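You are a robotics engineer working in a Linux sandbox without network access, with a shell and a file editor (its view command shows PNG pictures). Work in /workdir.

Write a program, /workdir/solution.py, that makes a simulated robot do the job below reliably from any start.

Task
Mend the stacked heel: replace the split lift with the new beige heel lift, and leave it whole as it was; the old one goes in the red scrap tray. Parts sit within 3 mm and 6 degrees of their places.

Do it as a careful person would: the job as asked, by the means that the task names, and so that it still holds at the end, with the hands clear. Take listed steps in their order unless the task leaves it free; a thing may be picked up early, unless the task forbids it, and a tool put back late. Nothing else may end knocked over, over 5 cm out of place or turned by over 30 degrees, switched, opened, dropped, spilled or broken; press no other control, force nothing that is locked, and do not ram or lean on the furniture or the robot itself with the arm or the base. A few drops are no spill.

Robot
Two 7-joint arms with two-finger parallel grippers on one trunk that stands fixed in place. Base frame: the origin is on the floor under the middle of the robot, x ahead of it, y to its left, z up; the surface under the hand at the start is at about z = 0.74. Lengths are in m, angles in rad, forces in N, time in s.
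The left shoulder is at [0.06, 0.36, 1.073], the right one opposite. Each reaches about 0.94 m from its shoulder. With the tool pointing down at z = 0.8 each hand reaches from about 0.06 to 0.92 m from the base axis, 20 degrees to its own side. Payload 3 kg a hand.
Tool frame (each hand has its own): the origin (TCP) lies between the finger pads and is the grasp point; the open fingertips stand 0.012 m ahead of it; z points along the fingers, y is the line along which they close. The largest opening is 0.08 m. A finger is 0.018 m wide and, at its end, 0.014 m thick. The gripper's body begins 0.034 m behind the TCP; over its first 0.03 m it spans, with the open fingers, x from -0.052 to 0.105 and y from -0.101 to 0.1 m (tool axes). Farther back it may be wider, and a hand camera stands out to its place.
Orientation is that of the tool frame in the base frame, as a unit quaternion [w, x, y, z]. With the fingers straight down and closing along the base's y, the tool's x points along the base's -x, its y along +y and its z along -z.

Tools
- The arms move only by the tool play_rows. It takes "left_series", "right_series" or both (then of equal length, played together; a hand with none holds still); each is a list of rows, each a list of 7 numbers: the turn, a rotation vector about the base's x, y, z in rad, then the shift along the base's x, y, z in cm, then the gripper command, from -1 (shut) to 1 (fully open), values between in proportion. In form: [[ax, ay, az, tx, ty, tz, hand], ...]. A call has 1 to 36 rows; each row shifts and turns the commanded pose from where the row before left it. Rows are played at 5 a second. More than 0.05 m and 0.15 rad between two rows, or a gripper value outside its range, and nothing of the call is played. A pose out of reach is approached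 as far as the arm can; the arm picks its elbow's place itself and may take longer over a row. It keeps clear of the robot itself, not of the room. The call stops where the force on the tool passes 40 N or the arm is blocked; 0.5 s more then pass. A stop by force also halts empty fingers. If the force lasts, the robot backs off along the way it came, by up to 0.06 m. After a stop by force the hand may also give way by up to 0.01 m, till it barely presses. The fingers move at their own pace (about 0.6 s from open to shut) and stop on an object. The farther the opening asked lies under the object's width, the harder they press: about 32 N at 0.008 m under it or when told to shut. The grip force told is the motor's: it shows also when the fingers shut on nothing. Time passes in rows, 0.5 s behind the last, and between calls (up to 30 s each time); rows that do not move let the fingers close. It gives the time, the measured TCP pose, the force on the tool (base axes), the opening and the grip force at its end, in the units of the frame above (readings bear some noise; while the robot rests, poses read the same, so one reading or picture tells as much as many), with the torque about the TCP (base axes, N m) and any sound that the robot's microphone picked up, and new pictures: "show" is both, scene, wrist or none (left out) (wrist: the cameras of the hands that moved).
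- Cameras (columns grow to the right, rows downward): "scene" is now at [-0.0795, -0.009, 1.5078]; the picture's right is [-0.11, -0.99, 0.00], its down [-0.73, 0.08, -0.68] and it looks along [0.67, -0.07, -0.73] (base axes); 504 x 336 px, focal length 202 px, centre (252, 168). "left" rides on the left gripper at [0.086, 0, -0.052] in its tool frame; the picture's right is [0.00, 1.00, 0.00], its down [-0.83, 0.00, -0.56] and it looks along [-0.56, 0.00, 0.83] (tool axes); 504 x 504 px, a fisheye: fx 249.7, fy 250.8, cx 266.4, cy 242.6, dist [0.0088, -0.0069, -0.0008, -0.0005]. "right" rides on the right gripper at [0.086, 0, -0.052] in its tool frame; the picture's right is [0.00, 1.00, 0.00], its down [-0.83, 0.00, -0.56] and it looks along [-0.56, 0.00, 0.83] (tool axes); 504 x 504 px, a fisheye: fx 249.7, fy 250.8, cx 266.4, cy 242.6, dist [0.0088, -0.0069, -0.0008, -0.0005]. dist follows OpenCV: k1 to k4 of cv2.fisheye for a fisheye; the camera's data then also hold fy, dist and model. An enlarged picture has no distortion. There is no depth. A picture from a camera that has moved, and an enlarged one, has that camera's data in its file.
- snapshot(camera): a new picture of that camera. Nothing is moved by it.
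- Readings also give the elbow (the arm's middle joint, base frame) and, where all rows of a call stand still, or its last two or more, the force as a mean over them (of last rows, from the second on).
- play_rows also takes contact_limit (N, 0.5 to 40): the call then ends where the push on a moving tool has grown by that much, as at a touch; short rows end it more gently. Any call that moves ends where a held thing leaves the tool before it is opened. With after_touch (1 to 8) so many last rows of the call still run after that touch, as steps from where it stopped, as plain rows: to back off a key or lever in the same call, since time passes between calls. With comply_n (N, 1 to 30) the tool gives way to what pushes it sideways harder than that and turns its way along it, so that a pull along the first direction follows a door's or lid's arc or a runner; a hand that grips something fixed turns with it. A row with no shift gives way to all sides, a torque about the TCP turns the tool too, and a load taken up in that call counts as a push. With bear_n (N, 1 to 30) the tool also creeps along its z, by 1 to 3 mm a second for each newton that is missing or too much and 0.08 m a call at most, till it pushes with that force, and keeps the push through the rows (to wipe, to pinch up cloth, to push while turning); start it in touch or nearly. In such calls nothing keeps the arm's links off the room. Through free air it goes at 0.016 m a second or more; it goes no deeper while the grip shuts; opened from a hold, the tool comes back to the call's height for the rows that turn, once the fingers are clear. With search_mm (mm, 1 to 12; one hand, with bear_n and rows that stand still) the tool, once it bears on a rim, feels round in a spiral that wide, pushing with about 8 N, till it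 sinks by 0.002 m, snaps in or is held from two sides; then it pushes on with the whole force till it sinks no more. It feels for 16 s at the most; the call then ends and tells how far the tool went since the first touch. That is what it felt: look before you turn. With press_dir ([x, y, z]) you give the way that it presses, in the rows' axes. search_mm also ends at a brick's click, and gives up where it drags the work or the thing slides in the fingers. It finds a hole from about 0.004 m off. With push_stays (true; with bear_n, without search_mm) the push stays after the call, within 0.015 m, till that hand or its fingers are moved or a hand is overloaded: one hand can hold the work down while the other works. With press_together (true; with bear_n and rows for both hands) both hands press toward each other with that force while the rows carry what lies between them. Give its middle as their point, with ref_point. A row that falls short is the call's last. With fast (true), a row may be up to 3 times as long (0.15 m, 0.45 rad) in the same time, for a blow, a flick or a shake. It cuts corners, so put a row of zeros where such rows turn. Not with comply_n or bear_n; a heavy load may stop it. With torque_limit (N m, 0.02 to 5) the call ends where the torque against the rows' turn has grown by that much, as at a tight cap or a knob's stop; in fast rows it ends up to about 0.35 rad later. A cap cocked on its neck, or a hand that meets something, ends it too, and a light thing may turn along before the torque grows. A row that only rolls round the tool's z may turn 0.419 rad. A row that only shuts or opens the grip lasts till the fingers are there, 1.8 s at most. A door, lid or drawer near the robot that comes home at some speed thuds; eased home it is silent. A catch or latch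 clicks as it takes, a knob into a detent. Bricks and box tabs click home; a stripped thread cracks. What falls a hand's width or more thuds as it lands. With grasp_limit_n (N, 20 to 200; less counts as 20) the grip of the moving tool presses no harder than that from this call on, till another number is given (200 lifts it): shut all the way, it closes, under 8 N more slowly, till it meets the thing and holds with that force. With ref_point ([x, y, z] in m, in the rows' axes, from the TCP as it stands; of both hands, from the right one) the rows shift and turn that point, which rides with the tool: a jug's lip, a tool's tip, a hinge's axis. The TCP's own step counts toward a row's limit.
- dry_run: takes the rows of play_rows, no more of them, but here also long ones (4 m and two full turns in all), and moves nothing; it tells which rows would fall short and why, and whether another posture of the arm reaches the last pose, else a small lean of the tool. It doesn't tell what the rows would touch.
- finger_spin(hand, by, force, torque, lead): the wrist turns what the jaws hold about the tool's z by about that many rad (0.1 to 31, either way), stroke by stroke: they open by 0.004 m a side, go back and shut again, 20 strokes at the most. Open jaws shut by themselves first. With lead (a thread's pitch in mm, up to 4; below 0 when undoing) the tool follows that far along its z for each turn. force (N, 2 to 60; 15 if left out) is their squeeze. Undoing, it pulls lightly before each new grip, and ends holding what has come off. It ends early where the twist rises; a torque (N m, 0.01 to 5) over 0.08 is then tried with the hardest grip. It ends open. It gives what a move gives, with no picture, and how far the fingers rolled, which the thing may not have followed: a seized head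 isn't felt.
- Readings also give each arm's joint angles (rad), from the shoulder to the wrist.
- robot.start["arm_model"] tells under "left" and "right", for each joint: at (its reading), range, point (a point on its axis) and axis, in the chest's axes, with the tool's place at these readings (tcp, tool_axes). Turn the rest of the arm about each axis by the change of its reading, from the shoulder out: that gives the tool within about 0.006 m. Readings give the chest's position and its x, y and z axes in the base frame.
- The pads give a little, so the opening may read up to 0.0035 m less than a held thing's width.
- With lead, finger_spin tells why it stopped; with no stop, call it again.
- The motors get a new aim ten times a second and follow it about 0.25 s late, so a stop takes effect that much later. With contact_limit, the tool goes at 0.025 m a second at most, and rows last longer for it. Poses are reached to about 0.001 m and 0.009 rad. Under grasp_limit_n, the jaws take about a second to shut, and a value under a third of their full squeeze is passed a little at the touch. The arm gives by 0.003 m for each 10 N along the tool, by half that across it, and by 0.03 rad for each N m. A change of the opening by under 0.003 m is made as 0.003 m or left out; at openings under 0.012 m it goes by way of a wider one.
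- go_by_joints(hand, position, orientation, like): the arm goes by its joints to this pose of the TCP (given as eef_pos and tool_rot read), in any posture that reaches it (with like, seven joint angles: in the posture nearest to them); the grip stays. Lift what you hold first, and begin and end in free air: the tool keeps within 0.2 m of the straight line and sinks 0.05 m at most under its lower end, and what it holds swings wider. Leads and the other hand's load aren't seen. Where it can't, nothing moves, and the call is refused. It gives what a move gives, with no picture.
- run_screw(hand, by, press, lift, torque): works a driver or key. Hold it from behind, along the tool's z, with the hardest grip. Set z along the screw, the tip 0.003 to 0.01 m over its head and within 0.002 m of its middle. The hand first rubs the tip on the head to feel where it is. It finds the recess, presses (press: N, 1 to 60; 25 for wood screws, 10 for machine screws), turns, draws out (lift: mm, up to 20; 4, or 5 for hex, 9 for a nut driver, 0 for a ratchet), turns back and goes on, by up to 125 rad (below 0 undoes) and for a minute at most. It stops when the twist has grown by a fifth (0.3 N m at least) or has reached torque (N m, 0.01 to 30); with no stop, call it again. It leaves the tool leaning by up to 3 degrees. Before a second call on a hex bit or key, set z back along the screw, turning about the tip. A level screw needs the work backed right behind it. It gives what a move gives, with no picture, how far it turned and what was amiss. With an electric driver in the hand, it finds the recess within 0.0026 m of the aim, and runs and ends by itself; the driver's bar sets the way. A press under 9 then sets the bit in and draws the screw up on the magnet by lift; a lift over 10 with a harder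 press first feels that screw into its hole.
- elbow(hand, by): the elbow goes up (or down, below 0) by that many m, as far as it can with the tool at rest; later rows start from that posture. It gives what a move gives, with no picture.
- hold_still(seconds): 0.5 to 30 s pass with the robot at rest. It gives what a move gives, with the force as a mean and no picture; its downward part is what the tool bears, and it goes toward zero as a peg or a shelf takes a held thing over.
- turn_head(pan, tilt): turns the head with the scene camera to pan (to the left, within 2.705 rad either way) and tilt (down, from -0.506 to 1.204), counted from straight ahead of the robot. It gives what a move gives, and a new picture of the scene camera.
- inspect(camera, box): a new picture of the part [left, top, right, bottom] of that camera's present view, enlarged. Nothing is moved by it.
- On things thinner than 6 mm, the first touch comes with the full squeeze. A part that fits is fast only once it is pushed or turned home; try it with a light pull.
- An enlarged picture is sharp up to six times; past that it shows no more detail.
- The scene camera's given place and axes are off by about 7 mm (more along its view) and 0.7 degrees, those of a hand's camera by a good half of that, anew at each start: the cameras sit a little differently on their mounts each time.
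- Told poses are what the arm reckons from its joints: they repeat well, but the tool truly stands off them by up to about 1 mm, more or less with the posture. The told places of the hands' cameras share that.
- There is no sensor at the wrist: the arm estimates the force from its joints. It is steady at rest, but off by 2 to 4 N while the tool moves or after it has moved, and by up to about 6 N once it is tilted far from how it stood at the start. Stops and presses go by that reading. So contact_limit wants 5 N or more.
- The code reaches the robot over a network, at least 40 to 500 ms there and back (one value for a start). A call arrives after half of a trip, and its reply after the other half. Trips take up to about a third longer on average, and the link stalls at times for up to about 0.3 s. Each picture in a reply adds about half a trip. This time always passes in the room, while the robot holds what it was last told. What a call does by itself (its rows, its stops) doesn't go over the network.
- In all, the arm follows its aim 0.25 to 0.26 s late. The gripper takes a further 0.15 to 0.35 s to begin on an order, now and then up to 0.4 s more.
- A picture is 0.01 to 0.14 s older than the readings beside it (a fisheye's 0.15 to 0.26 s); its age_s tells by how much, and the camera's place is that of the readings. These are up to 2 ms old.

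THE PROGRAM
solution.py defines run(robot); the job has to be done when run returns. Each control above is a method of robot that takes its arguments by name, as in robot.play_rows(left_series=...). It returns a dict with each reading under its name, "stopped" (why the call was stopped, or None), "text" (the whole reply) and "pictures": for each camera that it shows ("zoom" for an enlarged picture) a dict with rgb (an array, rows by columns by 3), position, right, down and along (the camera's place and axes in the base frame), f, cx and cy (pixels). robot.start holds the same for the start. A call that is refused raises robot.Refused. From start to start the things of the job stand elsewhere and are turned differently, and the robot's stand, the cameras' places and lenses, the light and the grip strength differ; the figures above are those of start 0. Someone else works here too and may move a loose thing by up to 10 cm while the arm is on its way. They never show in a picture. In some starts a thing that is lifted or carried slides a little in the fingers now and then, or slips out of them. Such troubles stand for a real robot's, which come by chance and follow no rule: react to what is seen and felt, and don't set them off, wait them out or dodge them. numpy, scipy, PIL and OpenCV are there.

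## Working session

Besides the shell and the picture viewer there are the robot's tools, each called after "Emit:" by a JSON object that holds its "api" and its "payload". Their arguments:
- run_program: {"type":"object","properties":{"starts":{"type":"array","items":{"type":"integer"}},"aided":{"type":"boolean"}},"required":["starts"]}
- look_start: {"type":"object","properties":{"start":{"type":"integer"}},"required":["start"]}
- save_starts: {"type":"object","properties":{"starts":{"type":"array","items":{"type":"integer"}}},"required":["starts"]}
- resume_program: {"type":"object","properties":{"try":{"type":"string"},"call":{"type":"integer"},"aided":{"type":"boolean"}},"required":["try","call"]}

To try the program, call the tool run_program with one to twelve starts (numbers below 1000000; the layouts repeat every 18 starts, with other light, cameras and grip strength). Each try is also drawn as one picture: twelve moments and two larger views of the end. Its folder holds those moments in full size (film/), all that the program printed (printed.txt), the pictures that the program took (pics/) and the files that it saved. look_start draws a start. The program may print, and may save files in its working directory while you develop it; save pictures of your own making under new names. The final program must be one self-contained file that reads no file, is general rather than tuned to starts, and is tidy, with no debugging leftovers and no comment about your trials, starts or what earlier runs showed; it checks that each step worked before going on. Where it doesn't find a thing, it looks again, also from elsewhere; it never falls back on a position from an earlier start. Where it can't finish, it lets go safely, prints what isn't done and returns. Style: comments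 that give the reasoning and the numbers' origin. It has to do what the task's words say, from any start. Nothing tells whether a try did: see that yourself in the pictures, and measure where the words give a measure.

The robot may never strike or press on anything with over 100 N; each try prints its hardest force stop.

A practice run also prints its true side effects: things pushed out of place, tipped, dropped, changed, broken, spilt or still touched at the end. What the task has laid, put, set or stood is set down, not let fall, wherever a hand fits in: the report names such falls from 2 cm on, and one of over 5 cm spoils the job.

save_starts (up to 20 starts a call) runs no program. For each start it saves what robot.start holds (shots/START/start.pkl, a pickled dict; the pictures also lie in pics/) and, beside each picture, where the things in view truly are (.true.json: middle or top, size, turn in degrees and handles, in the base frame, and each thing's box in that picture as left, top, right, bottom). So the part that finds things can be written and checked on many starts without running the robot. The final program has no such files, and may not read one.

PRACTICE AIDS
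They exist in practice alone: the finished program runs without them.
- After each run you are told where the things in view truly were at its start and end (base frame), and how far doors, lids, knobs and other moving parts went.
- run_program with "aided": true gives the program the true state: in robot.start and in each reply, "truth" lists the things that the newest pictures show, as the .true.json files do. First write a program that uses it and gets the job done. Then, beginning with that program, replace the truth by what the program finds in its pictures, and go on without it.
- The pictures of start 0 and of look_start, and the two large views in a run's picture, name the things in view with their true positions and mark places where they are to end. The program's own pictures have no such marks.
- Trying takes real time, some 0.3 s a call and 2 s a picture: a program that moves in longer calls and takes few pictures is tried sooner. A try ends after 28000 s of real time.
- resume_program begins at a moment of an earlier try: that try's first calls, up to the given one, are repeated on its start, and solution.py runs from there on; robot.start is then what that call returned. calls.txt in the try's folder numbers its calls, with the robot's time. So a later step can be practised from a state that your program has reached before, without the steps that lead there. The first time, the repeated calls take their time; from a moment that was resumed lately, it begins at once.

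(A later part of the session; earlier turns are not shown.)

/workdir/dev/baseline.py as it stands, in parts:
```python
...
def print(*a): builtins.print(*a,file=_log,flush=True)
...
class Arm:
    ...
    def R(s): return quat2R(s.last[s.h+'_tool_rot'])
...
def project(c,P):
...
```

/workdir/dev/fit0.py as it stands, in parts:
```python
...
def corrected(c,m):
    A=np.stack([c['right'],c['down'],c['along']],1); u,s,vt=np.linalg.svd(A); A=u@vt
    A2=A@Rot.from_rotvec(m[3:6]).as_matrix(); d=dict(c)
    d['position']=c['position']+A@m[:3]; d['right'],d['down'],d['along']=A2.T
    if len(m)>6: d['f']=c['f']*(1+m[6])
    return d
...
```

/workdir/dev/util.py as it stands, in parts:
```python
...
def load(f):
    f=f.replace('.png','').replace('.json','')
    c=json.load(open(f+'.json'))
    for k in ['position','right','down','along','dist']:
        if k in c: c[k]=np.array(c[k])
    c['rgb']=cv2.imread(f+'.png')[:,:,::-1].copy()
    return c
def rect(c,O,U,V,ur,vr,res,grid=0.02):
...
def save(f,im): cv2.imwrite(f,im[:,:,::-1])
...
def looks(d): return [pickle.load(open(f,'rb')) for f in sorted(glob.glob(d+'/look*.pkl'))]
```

```bash
cd /workdir && cat dev/mont.py dev/t4.py && nproc && free -g && python3 -c "
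import sys; sys.path.insert(0,'dev')
from util import *
for d in ['009_start0','009_start2','009_start14']:
    L=looks('runs/'+d); print(d,[l['tag'] for l in L])
L=looks('runs/009_start14')
ims=[l['pic']['rgb'] for l in L]
print([i.shape for i in ims])
sel=[0,1,2,3,5,6,10,11,12,14,15,16]
rows=[np.hstack([cv2.resize(ims[i],(400,400)) for i in sel[k:k+4]]) for k in (0,4,8)]
save('/tmp/m.png',np.vstack(rows))
print([L[i]['tag'] for i in sel])
"
```

```text
import sys
from PIL import Image, ImageDraw
out=sys.argv[1]; cols=int(sys.argv[2]); fs=sys.argv[3:]
ims=[Image.open(f).convert('RGB') for f in fs]
w=max(i.size[0] for i in ims); h=max(i.size[1] for i in ims)
rows=(len(ims)+cols-1)//cols
M=Image.new('RGB',(w*cols,h*rows))
for i,im in enumerate(ims):
    M.paste(im,((i%cols)*w,(i//cols)*h)); ImageDraw.Draw(M).text(((i%cols)*w+3,(i//cols)*h+3),'/'.join(fs[i].split('/')[-3::2]),fill=(0,255,0))
M.save(out)
import sys; sys.path.insert(0,'dev')
from fit0 import *
import fit0, pickle
from scipy.sparse import lil_matrix
runs=['runs/008_start1']+[f'runs/009_start{s}' for s in (0,2,4,7,9,11,12,14)]
mounts=pickle.load(open('/tmp/mounts.pkl','rb'))
SZ={'top':0.044,'red':0.047,'cream':0.051,'brown':0.055,'new':0.059}
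names=list(SZ)
def tru(l,nm):
    for t in l['truth']:
        if (nm=='top' and t['name']=='rubber top piece') or (nm!='top' and t['name']=='heel lift' and abs(t['size'][0]-SZ[nm])<0.001): return t
DIM.update(top=(0.0436,0.044),red=(0.0466,0.0464),cream=(0.0508,0.05),brown=(0.0546,0.0535),new=(0.0586,0.057))
obs=[]; objs=[]
for ri,d in enumerate(runs):
    m=mounts[d]; L=looks(d); H=np.array([t['centre'] for t in L[0]['truth']+L[1]['truth']+L[2]['truth'] if t['name']=='rubber top piece'][0])
    objs.append(np.r_[H[:2],0.88,0,0,0]); hi=len(objs)-1; prev=None
    for l in L:
        tg=l['tag'].split()
        if tg[0] in('near','far'): nm='top'; x=objs[hi].copy(); oi=hi
        elif tg[0] in('low','high'):
            nm=tg[1]; t=tru(l,nm)
            if t is None or np.linalg.norm(np.array(t['centre'][:2])-l['P'][:2])>0.01: continue
            x=np.r_[t['centre'][:2],0.748,0,0,np.radians(t['yaw'])]
            if prev is None or prev!=(nm,t['centre']): objs.append(x.copy())
            prev=(nm,t['centre']); oi=len(objs)-1
        else: continue
        x=coarse(l['pic'],m,nm,x,0.004); x,M=refine(l['pic'],m,nm,x,free=(0,1,2,3,4,5)); x,M=refine(l['pic'],m,nm,x,free=(0,1,2,3,4,5))
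        e=resid(l['pic'],m,x,M); q=(abs(e)<1).sum()/M['n']
        if q<0.6: print('skip',d,l['tag'],q); continue
        obs.append((ri,oi,nm,l['pic'],M))
def deform(M,nm,g):
    i=names.index(nm); dL,dW=g[2*i:2*i+2]; L,W=DIM[nm]; P=M['P'].copy(); K=M['K']; o=K<6
    xc=-L/2+W/2; arc=(K%3==0)&o
    P[arc,0]=xc-dL/2+dW/2+(P[arc,0]-xc)*(1+dW/W); P[o,1]*=1+dW/W; P[(K%3==2)&o,0]+=dL/2
    P[(K>2)&o,2]-=g[10] if nm!='top' else g[13]
    P[K==6,0]+=-g[11]+g[12]; P[K==7,0]+=g[11]+g[12]
    return P
ng=14; nr=len(runs)
def f(p):
    g=p[:ng]; ms=p[ng:ng+6*nr].reshape(-1,6); os_=p[ng+6*nr:].reshape(-1,3); out=[]
    for ri,oi,nm,c,M in obs:
        x=objs[oi].copy(); x[[0,1,5]]+=os_[oi]
        out.append(resid(c,ms[ri],x,dict(M,P=deform(M,nm,g)))*0.3)
    return np.concatenate(out+[(ms/np.r_[[0.006]*3,[0.005]*3]).ravel(),g/0.002])
p0=np.r_[np.zeros(ng),np.concatenate([mounts[d] for d in runs]),np.zeros(3*len(objs))]
r=least_squares(f,p0,loss='soft_l1',f_scale=0.4,x_scale=1e-3,max_nfev=25)
g=r.x[:ng]
for i,nm in enumerate(names): print(nm,np.round((np.array(DIM[nm])+g[2*i:2*i+2])*1e3,2))
print('dthick, dhalfspacing, dhole, dthick top',np.round(g[10:]*1e3,2),'med',np.median(abs(r.fun))/0.3)
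ms=r.x[ng:ng+6*nr].reshape(-1,6)
for d,m in zip(runs,ms): print(d,np.round(m[:3]*1e3,1),np.round(np.degrees(m[3:]),2))
pickle.dump(dict(zip(runs,ms)),open('/tmp/mounts2.pkl','wb'))
2
               total        used        free      shared  buff/cache   available
Mem:               3           0           3           0           0           3
Swap:              0           0           0
009_start0 ['survey', 'surveyB', 'far', 'near', 'near', 'near', 'pre top', 'pre red', 'pre cream', 'pre brown', 'pre split', 'beforetray', 'tray', 'survey2', 'high new', 'low new', 'afterloss']
009_start2 ['survey', 'surveyB', 'far', 'near', 'near', 'near', 'pre top', 'pre red', 'pre cream', 'pre brown', 'pre split', 'beforetray', 'afterloss']
009_start14 ['survey', 'surveyB', 'far', 'near', 'near', 'near', 'pre top', 'pre red', 'pre cream', 'pre brown', 'pre split', 'beforetray', 'tray', 'survey2', 'high new', 'low new', 'held new', 'after new', 'low brown', 'held brown', 'after brown', 'low cream', 'held cream', 'after cream', 'low red', 'held red', 'after red', 'low top', 'held top', 'after top']
[(504, 504, 3), (504, 504, 3), (504, 504, 3), (504, 504, 3), (504, 504, 3), (504, 504, 3), (504, 504, 3), (504, 504, 3), (504, 504, 3), (504, 504, 3), (504, 504, 3), (504, 504, 3), (504, 504, 3), (504, 504, 3), (504, 504, 3), (504, 504, 3), (504, 504, 3), (504, 504, 3), (504, 504, 3), (504, 504, 3), (504, 504, 3), (504, 504, 3), (504, 504, 3), (504, 504, 3), (504, 504, 3), (504, 504, 3), (504, 504, 3), (504, 504, 3), (504, 504, 3), (504, 504, 3)]
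['survey', 'surveyB', 'far', 'near', 'near', 'pre top', 'pre split', 'beforetray', 'tray', 'high new', 'low new', 'held new']
```

View /tmp/m.png

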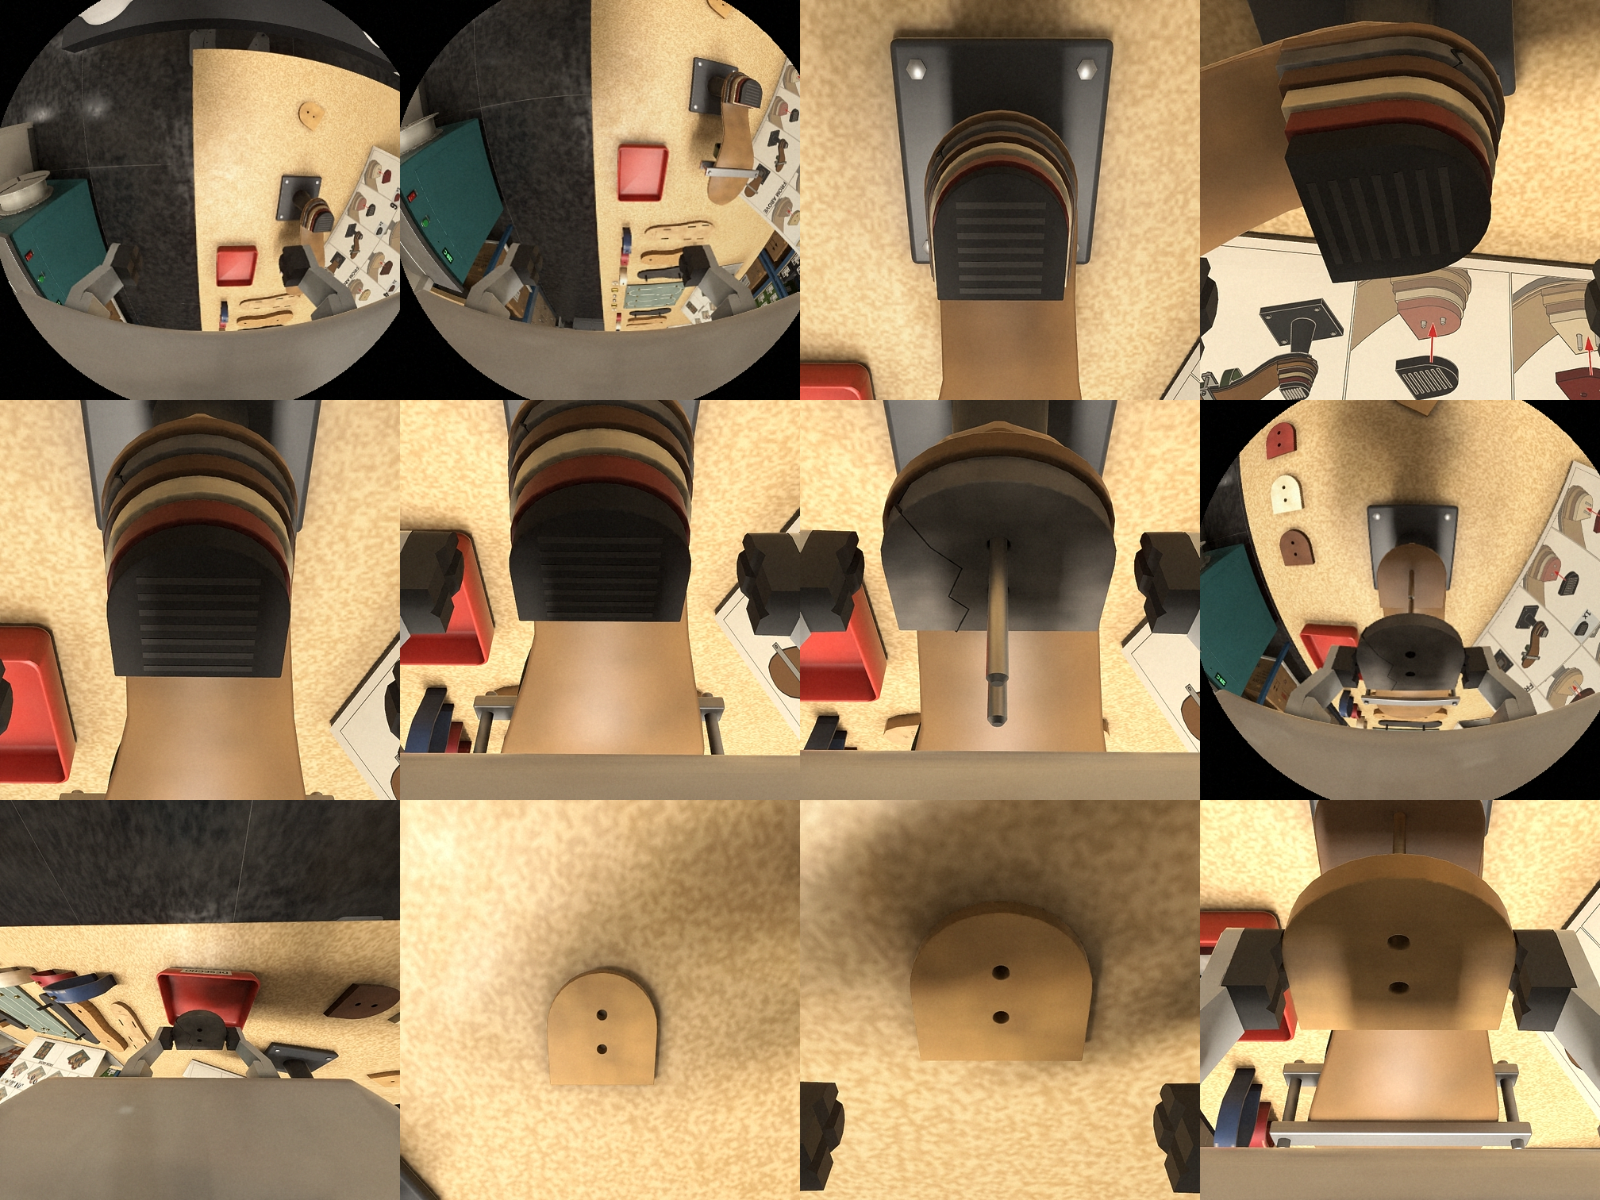

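```bash
cd /workdir && python3 -c "
import sys; sys.path.insert(0,'dev')
from fit0 import *
import pickle
M=pickle.load(open('/tmp/mounts2.pkl','rb'))
L=looks('runs/009_start14')
for i in (0,2,3,12):
    c=L[i]['pic']; R=L[i]['R']; print(L[i]['tag'],{k:v for k,v in c.items() if k not in('rgb','position','right','down','along')}, np.round(R.T@(c['position']-L[i]['p']),4),[np.round(R.T@c[k],3) for k in ('right','down','along')])
print(L[0]['truth'])
ims=[]
for d in ['runs/009_start14','runs/009_start4']:
    L=looks(d); m=M[d]
    H=np.array([t['centre'] for t in L[0]['truth']+L[1]['truth']+L[2]['truth'] if t['name']=='rubber top piece'][0])
    ims.append(rect(corrected(L[2]['pic'],m),[H[0],H[1],0.752],[0,-1,0],[1,0,0],(-0.08,0.08),(-0.08,0.08),0.0003,0.01))
    ims.append(rect(corrected(L[1]['pic'],m),[H[0],H[1],0.752],[0,-1,0],[1,0,0],(-0.08,0.08),(-0.08,0.08),0.0003,0.01))
save('/tmp/m.png',np.vstack([np.hstack(ims[:2]),np.hstack(ims[2:])]))
s=pickle.load(open('shots/0/start.pkl','rb')); print(s['arm_model']['right']); print(s.keys())
for d,m in M.items(): print(d,np.round(m[:3]*1e3,1),np.round(np.degrees(m[3:]),2))
"
```

```text
survey {'f': 249.7, 'cx': 266.4, 'cy': 242.6, 'fy': 250.8, 'dist': array([ 0.0088, -0.0069, -0.0008, -0.0005]), 'model': 'fisheye', 'age_s': 0.174} [ 0.0868 -0.0004 -0.051 ] [array([ 0.001,  1.   , -0.002]), array([-0.827, -0.001, -0.562]), array([-0.562,  0.002,  0.827])]
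far {'f': 638.7, 'cx': 249.8, 'cy': 431.0, 'age_s': 0.163} [ 0.0873 -0.0003 -0.0507] [array([-0.001,  1.   , -0.002]), array([-0.826, -0.001, -0.563]), array([-0.563,  0.001,  0.826])]
near {'f': 618.7, 'cx': 256.1, 'cy': 146.4, 'age_s': 0.163} [ 0.0869  0.001  -0.0509] [array([-0.003,  1.   ,  0.001]), array([-0.825, -0.002, -0.565]), array([-0.565, -0.003,  0.825])]
tray {'f': 117.5, 'cx': 251.8, 'cy': 251.8, 'age_s': 0.186} [ 0.0867  0.0007 -0.051 ] [array([ 0.   ,  1.   , -0.001]), array([-0.826, -0.   , -0.564]), array([-0.564,  0.001,  0.826])]
[{'name': 'heel lift', 'centre': [0.373, 0.123, 0.744], 'size': [0.059, 0.057, 0.008], 'yaw': 61.0, 'tilt': 0, 'foot_top_z': [0.74, 0.748]}, {'name': 'heel lift', 'centre': [0.57, 0.12, 0.852], 'size': [0.055, 0.054, 0.008], 'yaw': 0.0, 'tilt': 0, 'foot_top_z': [0.848, 0.856]}, {'name': 'heel lift', 'centre': [0.57, 0.12, 0.86], 'size': [0.051, 0.05, 0.008], 'yaw': 0.0, 'tilt': 0, 'foot_top_z': [0.856, 0.864]}, {'name': 'heel lift', 'centre': [0.57, 0.12, 0.868], 'size': [0.047, 0.046, 0.008], 'yaw': 0.0, 'tilt': 0, 'foot_top_z': [0.864, 0.872]}, {'name': 'rubber top piece', 'centre': [0.57, 0.12, 0.876], 'size': [0.044, 0.044, 0.008], 'yaw': 0.0, 'tilt': 0, 'foot_top_z': [0.872, 0.88]}, {'name': 'split lift', 'centre': [0.57, 0.12, 0.844], 'size': [0.059, 0.057, 0.008], 'yaw': 0.0, 'tilt': 0, 'foot_top_z': [0.84, 0.848]}, {'name': 'red scrap tray', 'top': [0.79, -0.03, 0.744], 'size': [0.128, 0.098], 'yaw': 0.0}]
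{'at': [0.25831, -0.14696, 0.1035, 2.27835, 0.0178, 1.00705, 0.35099], 'range': [[-2.86234, 2.86234], [-1.72788, 1.72788], [-2.86234, 2.86234], [0.10472, 3.03687], [-2.86234, 2.86234], [-0.57596, 3.12414], [-3.64774, 2.07694]], 'point': [[0.06, -0.36, 0.0], [0.06, -0.36, 0.0], [0.0153, -0.3718, 0.3126], [0.0916, -0.3428, 0.3246], [0.4375, -0.2146, 0.19], [0.4375, -0.2146, 0.19], [0.5204, -0.1842, 0.0832]], 'axis': [[0.0, 0.0, 1.0], [-0.2554, 0.9668, 0.0], [-0.1415, -0.0374, 0.9892], [-0.3528, 0.9356, -0.0151], [0.7948, 0.2911, -0.5324], [-0.3439, 0.939, 0.0], [0.0021, 0.0008, -1.0]], 'slides': [False, False, False, False, False, False, False], 'tcp': [0.5206, -0.1841, -0.0168], 'tool_axes': [[-1.0, -0.0001, -0.0021], [-0.0001, 1.0, 0.0008], [0.0021, 0.0008, -1.0]]}
dict_keys(['stopped', 'text', 't', 'left_eef_pos', 'left_tool_rot', 'left_force', 'left_wrist_torque', 'left_width', 'left_grip_force', 'left_joint angles', 'left_elbow', 'right_eef_pos', 'right_tool_rot', 'right_force', 'right_wrist_torque', 'right_width', 'right_grip_force', 'right_joint angles', 'right_elbow', 'chest position', 'chest axes', 'head pan, tilt', 'pictures', 'arm_model'])
runs/008_start1 [-6.1 -0.5  5.4] [-0.13  1.25  0.04]
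runs/009_start0 [-1.2 -0.2  9.3] [ 0.38  0.57 -0.52]
runs/009_start2 [-0.6  1.6  4. ] [-0.19 -0.02 -0.1 ]
runs/009_start4 [-2.4  1.9  1.1] [0.27 0.11 0.26]
runs/009_start7 [-4.3 -0.  -9.6] [ 0.25 -0.12 -0.55]
runs/009_start9 [-1.7  6.5  5.2] [ 0.13 -0.04 -0.14]
runs/009_start11 [ 3.4 -2.8  0.4] [ 0.44  0.25 -0.73]
runs/009_start12 [ 2.2 -5.7  5.8] [ 0.41  0.12 -0.02]
runs/009_start14 [ 1.   3.3 -2.4] [ 0.46 -0.34 -0.01]
```

View /tmp/m.png

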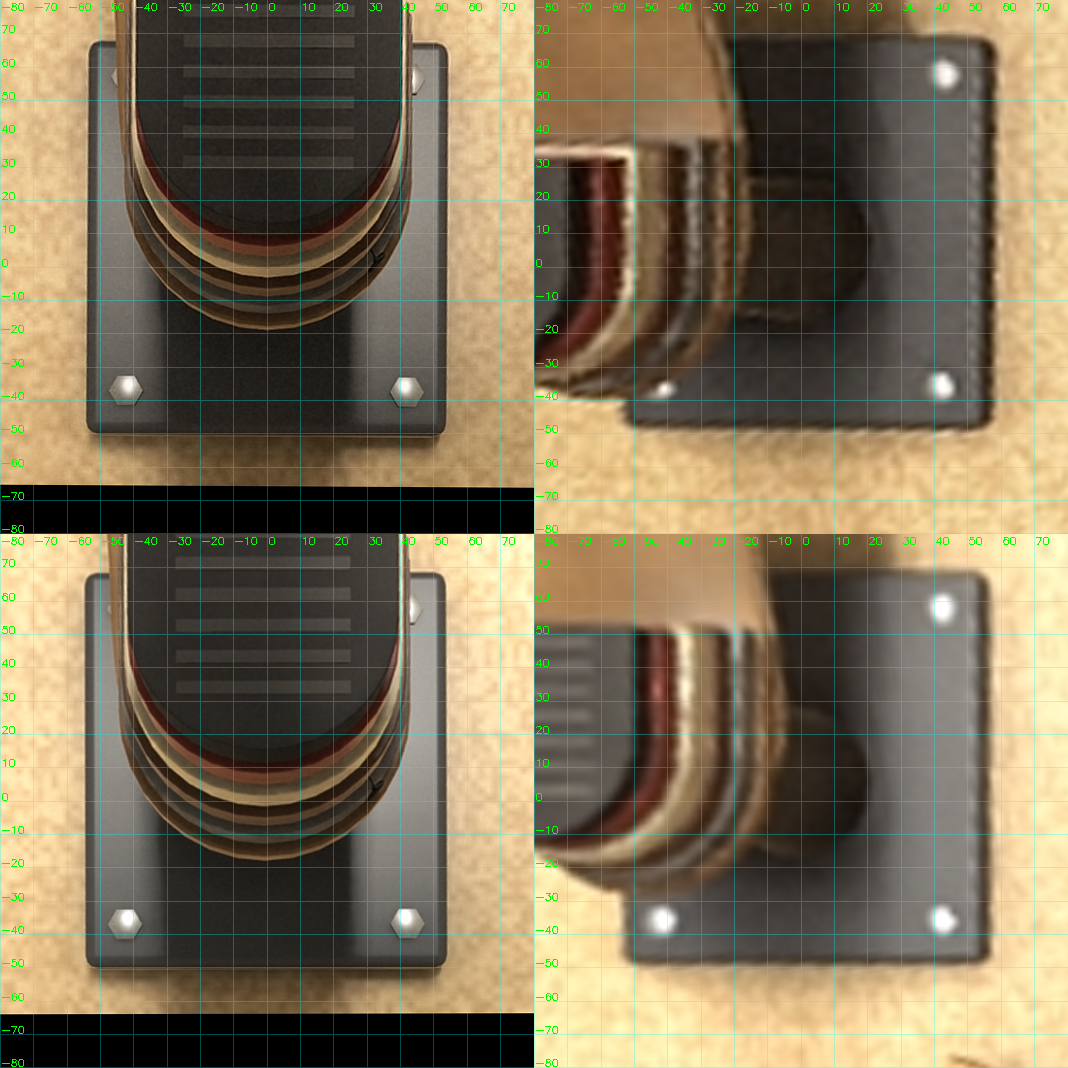

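```bash
cd /workdir && python3 -c "
import sys; sys.path.insert(0,'dev')
from fit0 import *
import pickle
M=pickle.load(open('/tmp/mounts2.pkl','rb'))
ims=[]
for d in list(M)[:9]:
    L=looks(d); m=M[d]
    im=rect(corrected(L[0]['pic'],m),[0,0,0.74],[0,-1,0],[1,0,0],(-0.45,0.45),(0.15,1.0),0.0018,0)
    ims.append(im)
    print(d,[(t['centre'],t['size'],t['yaw']) for l in L for t in l['truth'] if 'leaf' in t['name']][:1])
save('/tmp/m.png',np.vstack([np.hstack(ims[k:k+3]) for k in (0,3,6)]))
"
```

```text
runs/008_start1 [([0.586, 0.127, 0.873], [0.42, 0.193, 0.265], -10.0)]
runs/009_start0 [([0.574, 0.298, 0.873], [0.42, 0.193, 0.265], 11.0)]
runs/009_start2 [([0.595, 0.251, 0.873], [0.42, 0.193, 0.265], -16.0)]
runs/009_start4 [([0.706, 0.334, 0.873], [0.42, 0.193, 0.265], -12.0)]
runs/009_start7 [([0.635, 0.31, 0.873], [0.42, 0.193, 0.265], -4.0)]
runs/009_start9 [([0.578, 0.175, 0.873], [0.42, 0.193, 0.265], 0.0)]
runs/009_start11 [([0.686, 0.343, 0.873], [0.42, 0.193, 0.265], 3.0)]
runs/009_start12 [([0.492, 0.279, 0.873], [0.42, 0.193, 0.265], 8.0)]
runs/009_start14 [([0.653, 0.372, 0.873], [0.42, 0.193, 0.265], -17.0)]
```

View /tmp/m.png

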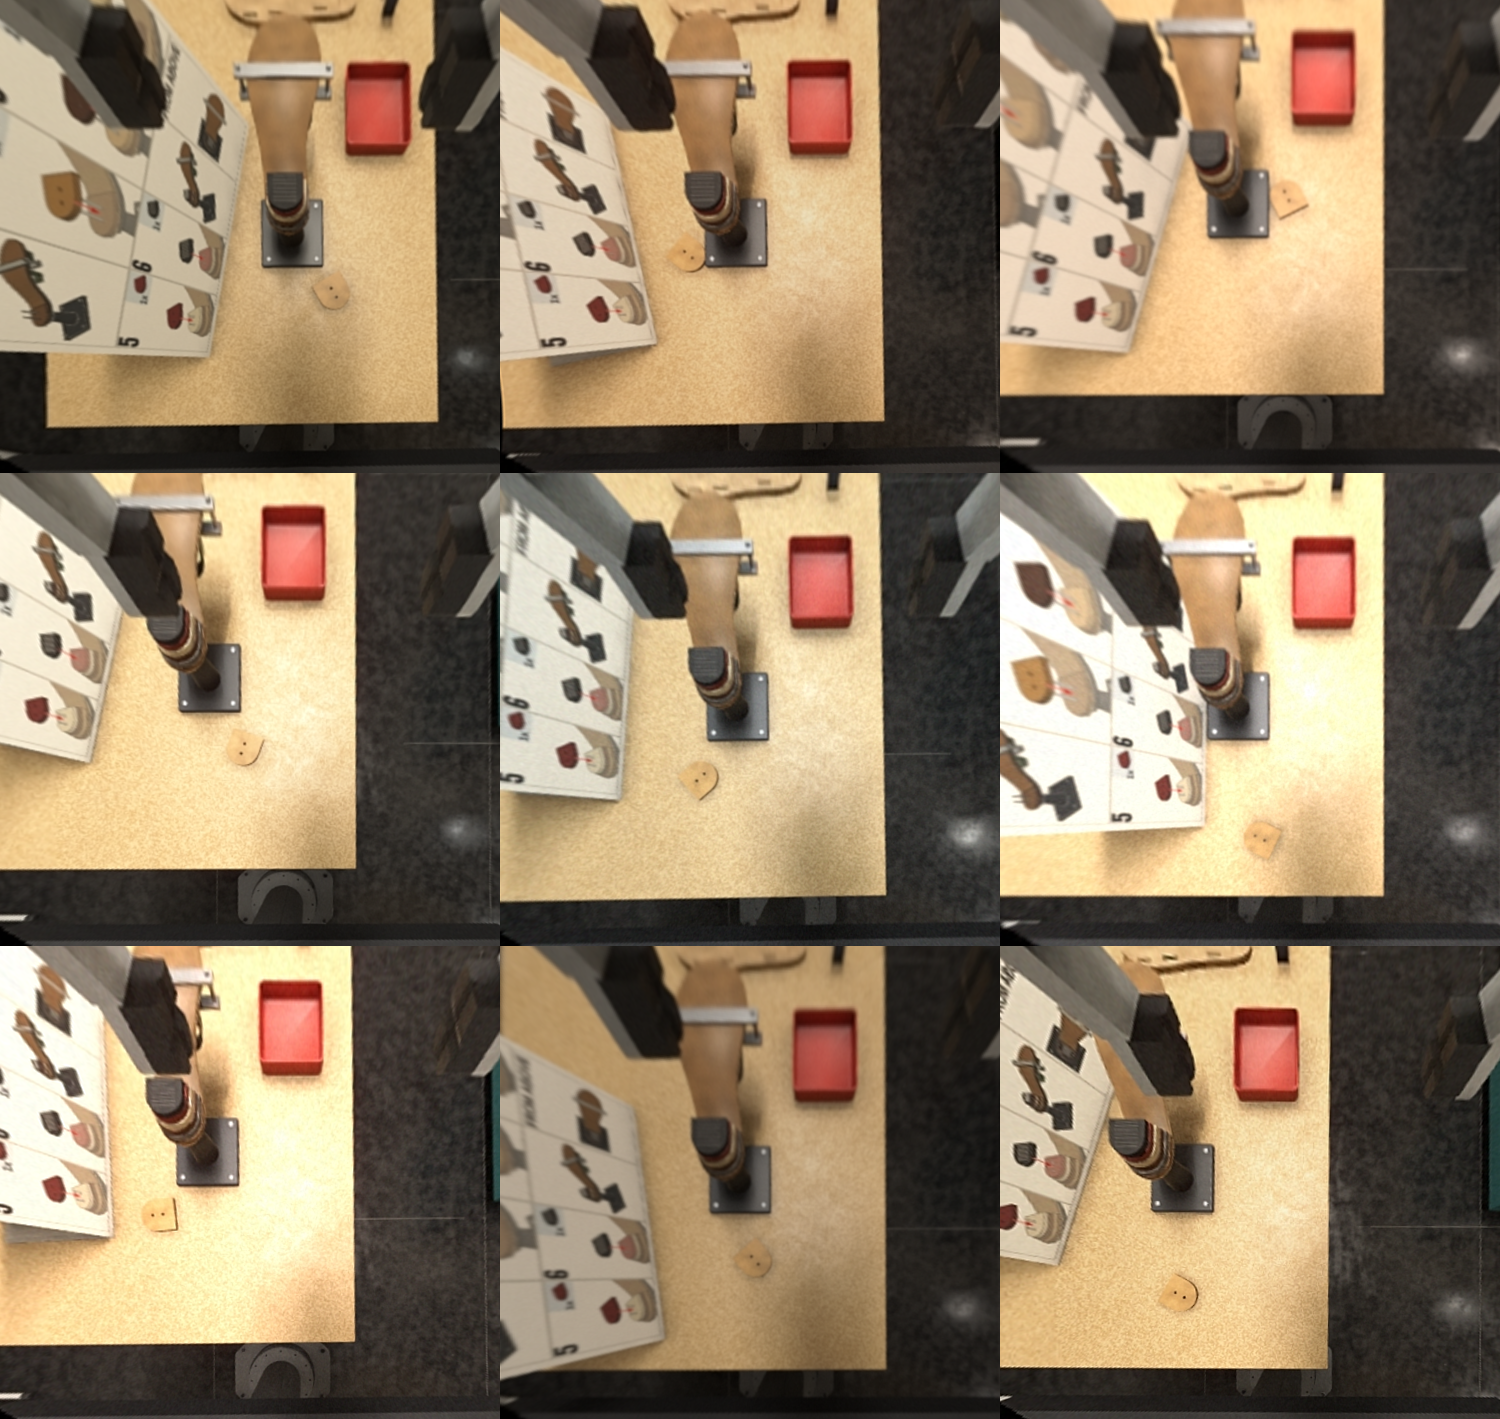

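```bash
cd /workdir && for d in 008_start1 009_start14 009_start9; do echo $d; grep -o "^[a-z]* [a-z]*\|p \[[^]]*\]\|J \[[^]]*\]\|E \[[^]]*\]" runs/$d/log.txt | paste -sd' ' | sed 's/\(E \[[^]]*\]\)/\1\n/g' | cut -c1-230 | tail -22; done; ls runs/009_start14 runs/009_start14/pics | head -60; head -12 runs/009_start14/calls.txt | cut -c1-200
```

```text
008_start1

009_start14
survey  stopped stopped touch t p [0.5701, 0.1198, 0.8931] J [0.604, 0.67, 0.183, 1.574, -0.145, 0.909, 0.841] E [0.2651, -0.2, 1.2699]
 closed top p [0.5701, 0.1199, 0.8857] J [0.602, 0.682, 0.185, 1.573, -0.143, 0.902, 0.831] E [0.267, -0.199, 1.2669]
             stopped stopped set top p [0.33, -0.0498, 0.7532] J [0.686, 0.403, 0.099, 2.625, -0.314, 0.115, 1.086] E [0.2091, -0.227, 1.3309]
 closed red p [0.569, 0.1198, 0.8773] J [0.559, 0.7, 0.239, 1.574, -0.202, 0.895, 0.878] E [0.2739, -0.203, 1.2632]
 stopped stopped set red p [0.4103, -0.0504, 0.7533] J [0.525, 0.478, 0.145, 2.447, -0.298, 0.234, 0.949] E [0.2419, -0.2399, 1.316]
 closed cream p [0.5702, 0.1204, 0.8706] J [0.545, 0.716, 0.255, 1.573, -0.215, 0.881, 0.874] E [0.2781, -0.204, 1.259]
 stopped stopped set cream p [0.4902, -0.0494, 0.7541] J [0.435, 0.571, 0.159, 2.238, -0.258, 0.349, 0.808] E [0.272, -0.2471, 1.2947]
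 closed brown p [0.5696, 0.1194, 0.862] J [0.559, 0.724, 0.239, 1.578, -0.213, 0.862, 0.883] E [0.278, -0.201, 1.257]
 stopped stopped set brown p [0.5704, -0.05, 0.7539] J [0.37, 0.691, 0.164, 1.99, -0.237, 0.48, 0.707] E [0.3008, -0.2521, 1.2649]
 closed split p [0.5699, 0.1202, 0.8536] J [0.56, 0.738, 0.236, 1.578, -0.213, 0.846, 0.874] E [0.28, -0.1991, 1.2529]
 beforetray  right hand stopped stopped set split p [0.7853, -0.04, 0.7635] J [0.234, 1.173, 0.304, 1.086, -0.485, 0.785, -0.915] E [0.3671, -0.2611, 1.1231]
 grasp  closed new p [0.3729, 0.1231, 0.7535] J [0.656, 0.677, 0.309, 2.058, -0.435, 0.473, 0.227] E [0.2498, -0.1821, 1.27]
   inserted new p [0.5705, 0.1203, 0.8536] J [0.586, 0.74, 0.202, 1.567, -0.176, 0.857, 0.857] E [0.278, -0.1949, 1.2522]
   closed brown p [0.5711, -0.0507, 0.753] J [0.407, 0.688, 0.127, 1.993, -0.169, 0.469, 0.658] E [0.2979, -0.246, 1.2648]
   inserted brown p [0.5701, 0.1206, 0.8615] J [0.593, 0.723, 0.195, 1.573, -0.164, 0.86, 0.84] E [0.275, -0.196, 1.256]
   closed cream p [0.4899, -0.0482, 0.7533] J [0.489, 0.569, 0.115, 2.238, -0.194, 0.344, 0.763] E [0.2671, -0.2389, 1.2951]
   inserted cream p [0.5702, 0.1204, 0.8696] J [0.597, 0.709, 0.192, 1.574, -0.166, 0.873, 0.846] E [0.2718, -0.197, 1.2598]
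   closed red p [0.4111, -0.0501, 0.7528] J [0.562, 0.478, 0.119, 2.445, -0.229, 0.232, 0.888] E [0.239, -0.236, 1.3161]
   inserted red p [0.5707, 0.1204, 0.8768] J [0.579, 0.7, 0.213, 1.571, -0.18, 0.887, 0.853] E [0.272, -0.2002, 1.263]
   closed top p [0.3308, -0.0506, 0.7536] J [0.679, 0.401, 0.098, 2.623, -0.356, 0.12, 1.124] E [0.2099, -0.229, 1.3322]
   stopped stopped inserted top p [0.5703, 0.1198, 0.8873] J [0.545, 0.688, 0.255, 1.573, -0.202, 0.908, 0.869] E [0.273, -0.2061, 1.267]
                          
009_start9
survey  stopped stopped touch t p [0.5701, 0.0196, 0.893] J [0.454, 0.489, 0.199, 1.88, -0.129, 0.782, 0.728] E [0.2501, -0.249, 1.314]
 closed top p [0.5697, 0.0202, 0.8852] J [0.461, 0.503, 0.194, 1.88, -0.136, 0.771, 0.733] E [0.2531, -0.247, 1.3109]
             stopped stopped set top p [0.3294, -0.1503, 0.753] J [0.583, 0.332, -0.016, 2.824, -0.379, -0.019, 0.949] E [0.212, -0.2619, 1.345]
 closed red p [0.5704, 0.0198, 0.8771] J [0.36, 0.531, 0.3, 1.88, -0.227, 0.764, 0.791] E [0.265, -0.257, 1.3059]
 stopped stopped set red p [0.4098, -0.1496, 0.7531] J [0.351, 0.401, 0.11, 2.628, -0.365, 0.122, 0.819] E [0.2438, -0.283, 1.332]
 closed cream p [0.5704, 0.0198, 0.8695] J [0.321, 0.55, 0.34, 1.883, -0.264, 0.745, 0.81] E [0.2712, -0.2611, 1.3019]
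 stopped stopped set cream p [0.4904, -0.15, 0.7536] J [0.225, 0.496, 0.173, 2.409, -0.339, 0.255, 0.703] E [0.273, -0.297, 1.312]
 closed brown p [0.5696, 0.02, 0.8626] J [0.325, 0.564, 0.337, 1.88, -0.262, 0.74, 0.808] E [0.2739, -0.2591, 1.2988]
 stopped stopped set brown p [0.5699, -0.1505, 0.7546] J [0.152, 0.611, 0.206, 2.161, -0.318, 0.396, 0.614] E [0.302, -0.3061, 1.2847]
 closed split p [0.5702, 0.02, 0.8529] J [0.337, 0.583, 0.323, 1.869, -0.262, 0.738, 0.808] E [0.277, -0.256, 1.2941]
 beforetray  right hand stopped stopped set split p [0.7859, -0.1399, 0.7629] J [0.051, 1.054, 0.328, 1.33, -0.515, 0.681, -0.988] E [0.372, -0.318, 1.1608]
 grasp  afterloss 
runs/009_start14:
calls.txt
film
film.png
log.txt
look01.pkl
look02.pkl
look03.pkl
look04.pkl
look05.pkl
look06.pkl
look07.pkl
look08.pkl
look09.pkl
look10.pkl
look11.pkl
look12.pkl
look13.pkl
look14.pkl
look15.pkl
look16.pkl
look17.pkl
look18.pkl
look19.pkl
look20.pkl
look21.pkl
look22.pkl
look23.pkl
look24.pkl
look25.pkl
look26.pkl
look27.pkl
look28.pkl
look29.pkl
look30.pkl
pics
printed.txt
solution.py

runs/009_start14/pics:
000_left.json
000_left.png
000_right.json
000_right.png
000_scene.json
000_scene.png
005_right.json
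005_right.png
007_right.json
007_right.png
010_zoom.json
010_zoom.png
012_zoom.json
012_zoom.png
015_zoom.json
015_zoom.png
017_zoom.json
017_zoom.png
027_zoom.json
027_zoom.png
1 1.2 s play_rows
2 3.6 s play_rows
3 6.3 s play_rows
4 6.7 s snapshot
5 9.5 s play_rows
6 9.9 s snapshot
7 13.2 s play_rows
8 13.5 s inspect
9 16.8 s play_rows
10 17.2 s inspect
11 21.9 s play_rows
12 22.3 s inspectgrep: runs/008_start1/log.txt: No such file or directory
```

```bash
cd /workdir && cat > dev/t5.py <<'EOF'
import sys; sys.path.insert(0,'dev')
from fit0 import *
import pickle
M=pickle.load(open('/tmp/mounts2.pkl','rb'))
SZ={'top':0.044,'red':0.047,'cream':0.051,'brown':0.055,'new':0.059,'split':0.059}
def tru(l,nm):
    for t in l['truth']:
        if nm=='split':
            if t['name']=='split lift': return t
        elif (nm=='top' and t['name']=='rubber top piece') or (nm!='top' and t['name']=='heel lift' and abs(t['size'][0]-SZ[nm])<0.001): return t
def feat(c):
    c=np.log(np.array(c,float)+10); return np.array([c[0]-c[1],c[1]-c[2],c.mean()])
out={}
for d,m in M.items():
    L=looks(d)
    H=np.array([t['centre'] for t in L[0]['truth']+L[1]['truth']+L[2]['truth'] if t['name']=='rubber top piece'][0])
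    b=np.median(rect(corrected(L[0]['pic'],m),[H[0],H[1],0.74],[0,-1,0],[1,0,0],(0.07,0.22),(-0.25,0.1),0.002,0).reshape(-1,3),0)
    print(d,b,np.round(feat(b),2))
    for l in L:
        tg=l['tag'].split()
        if tg[0] in('pre','low','held','high','after'): nms=[tg[1]]
        elif tg[0] in('near','far'): nms=['top']
        elif tg[0] in('survey2','afterloss','survey'): nms=list(SZ)
        else: continue
        for nm in nms:
            t=tru(l,nm)
            if t is None or (len(nms)>1 and t['centre'][2]>0.8): continue
            g=np.mgrid[-0.014:0.015:0.002,-0.014:0.015:0.002].reshape(2,-1).T
            uv=project(corrected(l['pic'],m),np.c_[g+t['centre'][:2],np.full(len(g),t['centre'][2]+0.004)]).astype(int)
            if uv.min()<0 or uv.max()>503: continue
            col=np.median(l['pic']['rgb'][uv[:,1],uv[:,0]],0)
            out.setdefault((nm,tg[0][:6]),[]).append(feat(col)-feat(b)*[1,1,1]);
for k in sorted(out):
    a=np.array(out[k]); print(k,len(a),np.round(a.mean(0),2),np.round(a.min(0),2),np.round(a.max(0),2))
EOF
python3 dev/t5.py; python3 -c "
import pickle,numpy as np
S=[pickle.load(open('/workdir/shots/%d/start.pkl'%i,'rb')) for i in range(18)]
for h in ('left','right'):
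    P=np.array([s[h+'_eef_pos'] for s in S]); print(P.min(0),P.max(0))
print(set(tuple(s['chest position']) for s in S))
"
```

```text
runs/008_start1 [221. 186. 132.] [0.16 0.32 5.23]
runs/009_start0 [224. 191. 144.] [0.15 0.27 5.27]
runs/009_start2 [254. 219. 166.] [0.14 0.26 5.39]
runs/009_start4 [253. 234. 186.] [0.07 0.22 5.45]
runs/009_start7 [237. 215. 172.] [0.09 0.21 5.38]
runs/009_start9 [254. 251. 203.] [0.01 0.2  5.5 ]
runs/009_start11 [254. 253. 205.] [0.   0.2  5.51]
runs/009_start12 [184. 155. 117.] [0.16 0.26 5.07]
runs/009_start14 [244. 217. 164.] [0.11 0.27 5.37]
('brown', 'after') 4 [ 0.08 -0.1  -1.06] [ 0.05 -0.12 -1.11] [ 0.13 -0.08 -1.03]
('brown', 'afterl') 5 [ 0.16 -0.06 -0.48] [ 0.08 -0.1  -0.6 ] [ 0.31  0.01 -0.41]
('brown', 'held') 4 [ 0.16  0.01 -1.84] [ 0.14 -0.03 -1.91] [ 0.22  0.03 -1.78]
('brown', 'low') 4 [ 0.09 -0.09 -1.06] [ 0.06 -0.12 -1.18] [ 0.13 -0.06 -1.02]
('brown', 'pre') 9 [ 0.2   0.04 -1.79] [ 0.12  0.01 -1.91] [ 0.32  0.08 -1.72]
('brown', 'survey') 8 [ 0.13 -0.08 -0.47] [ 0.07 -0.1  -0.61] [ 0.24 -0.03 -0.39]
('cream', 'after') 2 [-0.02 -0.03 -0.41] [-0.04 -0.04 -0.42] [ 0.01 -0.01 -0.4 ]
('cream', 'afterl') 7 [-0.06 -0.08  0.08] [-0.12 -0.14  0.03] [-0.   -0.06  0.14]
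('cream', 'held') 2 [ 0.01  0.02 -1.06] [-0.01  0.   -1.11] [ 0.03  0.04 -1.01]
('cream', 'low') 4 [-0.03 -0.02 -0.29] [-0.05 -0.04 -0.34] [ 0.01 -0.01 -0.21]
('cream', 'pre') 9 [ 0.04  0.04 -1.02] [-0.02 -0.   -1.09] [ 0.16  0.09 -0.94]
('cream', 'survey') 8 [-0.06 -0.09  0.09] [-0.09 -0.17 -0.05] [-0.   -0.06  0.21]
('new', 'after') 4 [ 0.11  0.09 -0.6 ] [ 0.1   0.07 -0.66] [ 0.13  0.1  -0.49]
('new', 'afterl') 5 [ 0.14  0.14 -0.16] [ 0.09  0.07 -0.28] [ 0.21  0.18 -0.1 ]
('new', 'held') 4 [ 0.13  0.21 -1.34] [ 0.11  0.18 -1.43] [ 0.18  0.24 -1.18]
('new', 'high') 10 [ 0.12  0.11 -0.26] [ 0.06  0.05 -0.38] [ 0.27  0.25 -0.12]
('new', 'low') 8 [ 0.16  0.19 -0.59] [ 0.1   0.12 -0.94] [ 0.31  0.28 -0.48]
('new', 'survey') 17 [ 0.12  0.15 -0.19] [ 0.05  0.04 -0.33] [ 0.22  0.21 -0.1 ]
('red', 'after') 2 [ 0.42 -0.13 -1.17] [ 0.37 -0.15 -1.19] [ 0.46 -0.12 -1.15]
('red', 'afterl') 7 [ 0.42 -0.13 -0.64] [ 0.33 -0.16 -0.75] [ 0.59 -0.08 -0.46]
('red', 'held') 2 [ 0.46 -0.07 -1.76] [ 0.42 -0.09 -1.77] [ 0.5  -0.06 -1.74]
('red', 'low') 2 [ 0.35 -0.17 -0.89] [ 0.33 -0.19 -0.97] [ 0.38 -0.15 -0.8 ]
('red', 'pre') 9 [ 0.52 -0.06 -1.71] [ 0.45 -0.12 -1.79] [ 0.63 -0.03 -1.61]
('red', 'survey') 8 [ 0.41 -0.14 -0.61] [ 0.34 -0.16 -0.82] [ 0.51 -0.11 -0.43]
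('split', 'afterl') 7 [-0.01 -0.15 -0.33] [-0.07 -0.16 -0.39] [ 0.1  -0.11 -0.27]
('split', 'pre') 9 [ 0.  -0.1 -1.5] [-0.05 -0.14 -1.63] [ 0.14 -0.06 -1.39]
('split', 'survey') 8 [-0.01 -0.14 -0.33] [-0.08 -0.18 -0.48] [ 0.11 -0.11 -0.28]
('top', 'after') 2 [-0.05 -0.12 -1.87] [-0.06 -0.13 -1.92] [-0.03 -0.12 -1.81]
('top', 'afterl') 7 [-0.02 -0.15 -1.22] [-0.09 -0.19 -1.3 ] [ 0.1  -0.12 -1.15]
('top', 'far') 9 [-0.03 -0.16 -1.41] [-0.1  -0.19 -1.62] [ 0.09 -0.12 -1.31]
('top', 'held') 2 [-0.05 -0.12 -2.09] [-0.08 -0.13 -2.13] [-0.01 -0.11 -2.06]
('top', 'low') 2 [-0.06 -0.18 -1.41] [-0.1  -0.2  -1.46] [-0.03 -0.15 -1.36]
('top', 'near') 27 [-0.02 -0.14 -1.66] [-0.1  -0.19 -1.97] [ 0.12 -0.07 -1.31]
('top', 'pre') 9 [-0.   -0.13 -2.01] [-0.07 -0.16 -2.13] [ 0.13 -0.08 -1.93]
('top', 'survey') 8 [-0.03 -0.16 -1.17] [-0.1  -0.21 -1.4 ] [ 0.11 -0.12 -0.9 ]
[0.4065 0.0568 1.0527] [0.6157 0.3234 1.1558]
[ 0.4818 -0.3528  1.0487] [ 0.6606 -0.1409  1.1555]
{(-0.0, 0.0, 1.073), (0.0, 0.0, 1.0731), (0.0, 0.0001, 1.0733), (0.0001, 0.0001, 1.0729), (0.0001, 0.0001, 1.0731), (0.0001, 0.0001, 1.073), (-0.0, -0.0001, 1.0729), (-0.0001, 0.0, 1.073), (0.0001, -0.0, 1.0729), (-0.0, -0.0001, 1.073), (-0.0001, -0.0, 1.0731), (-0.0001, -0.0001, 1.073), (-0.0001, -0.0, 1.0732), (0.0, 0.0, 1.0729)}
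```

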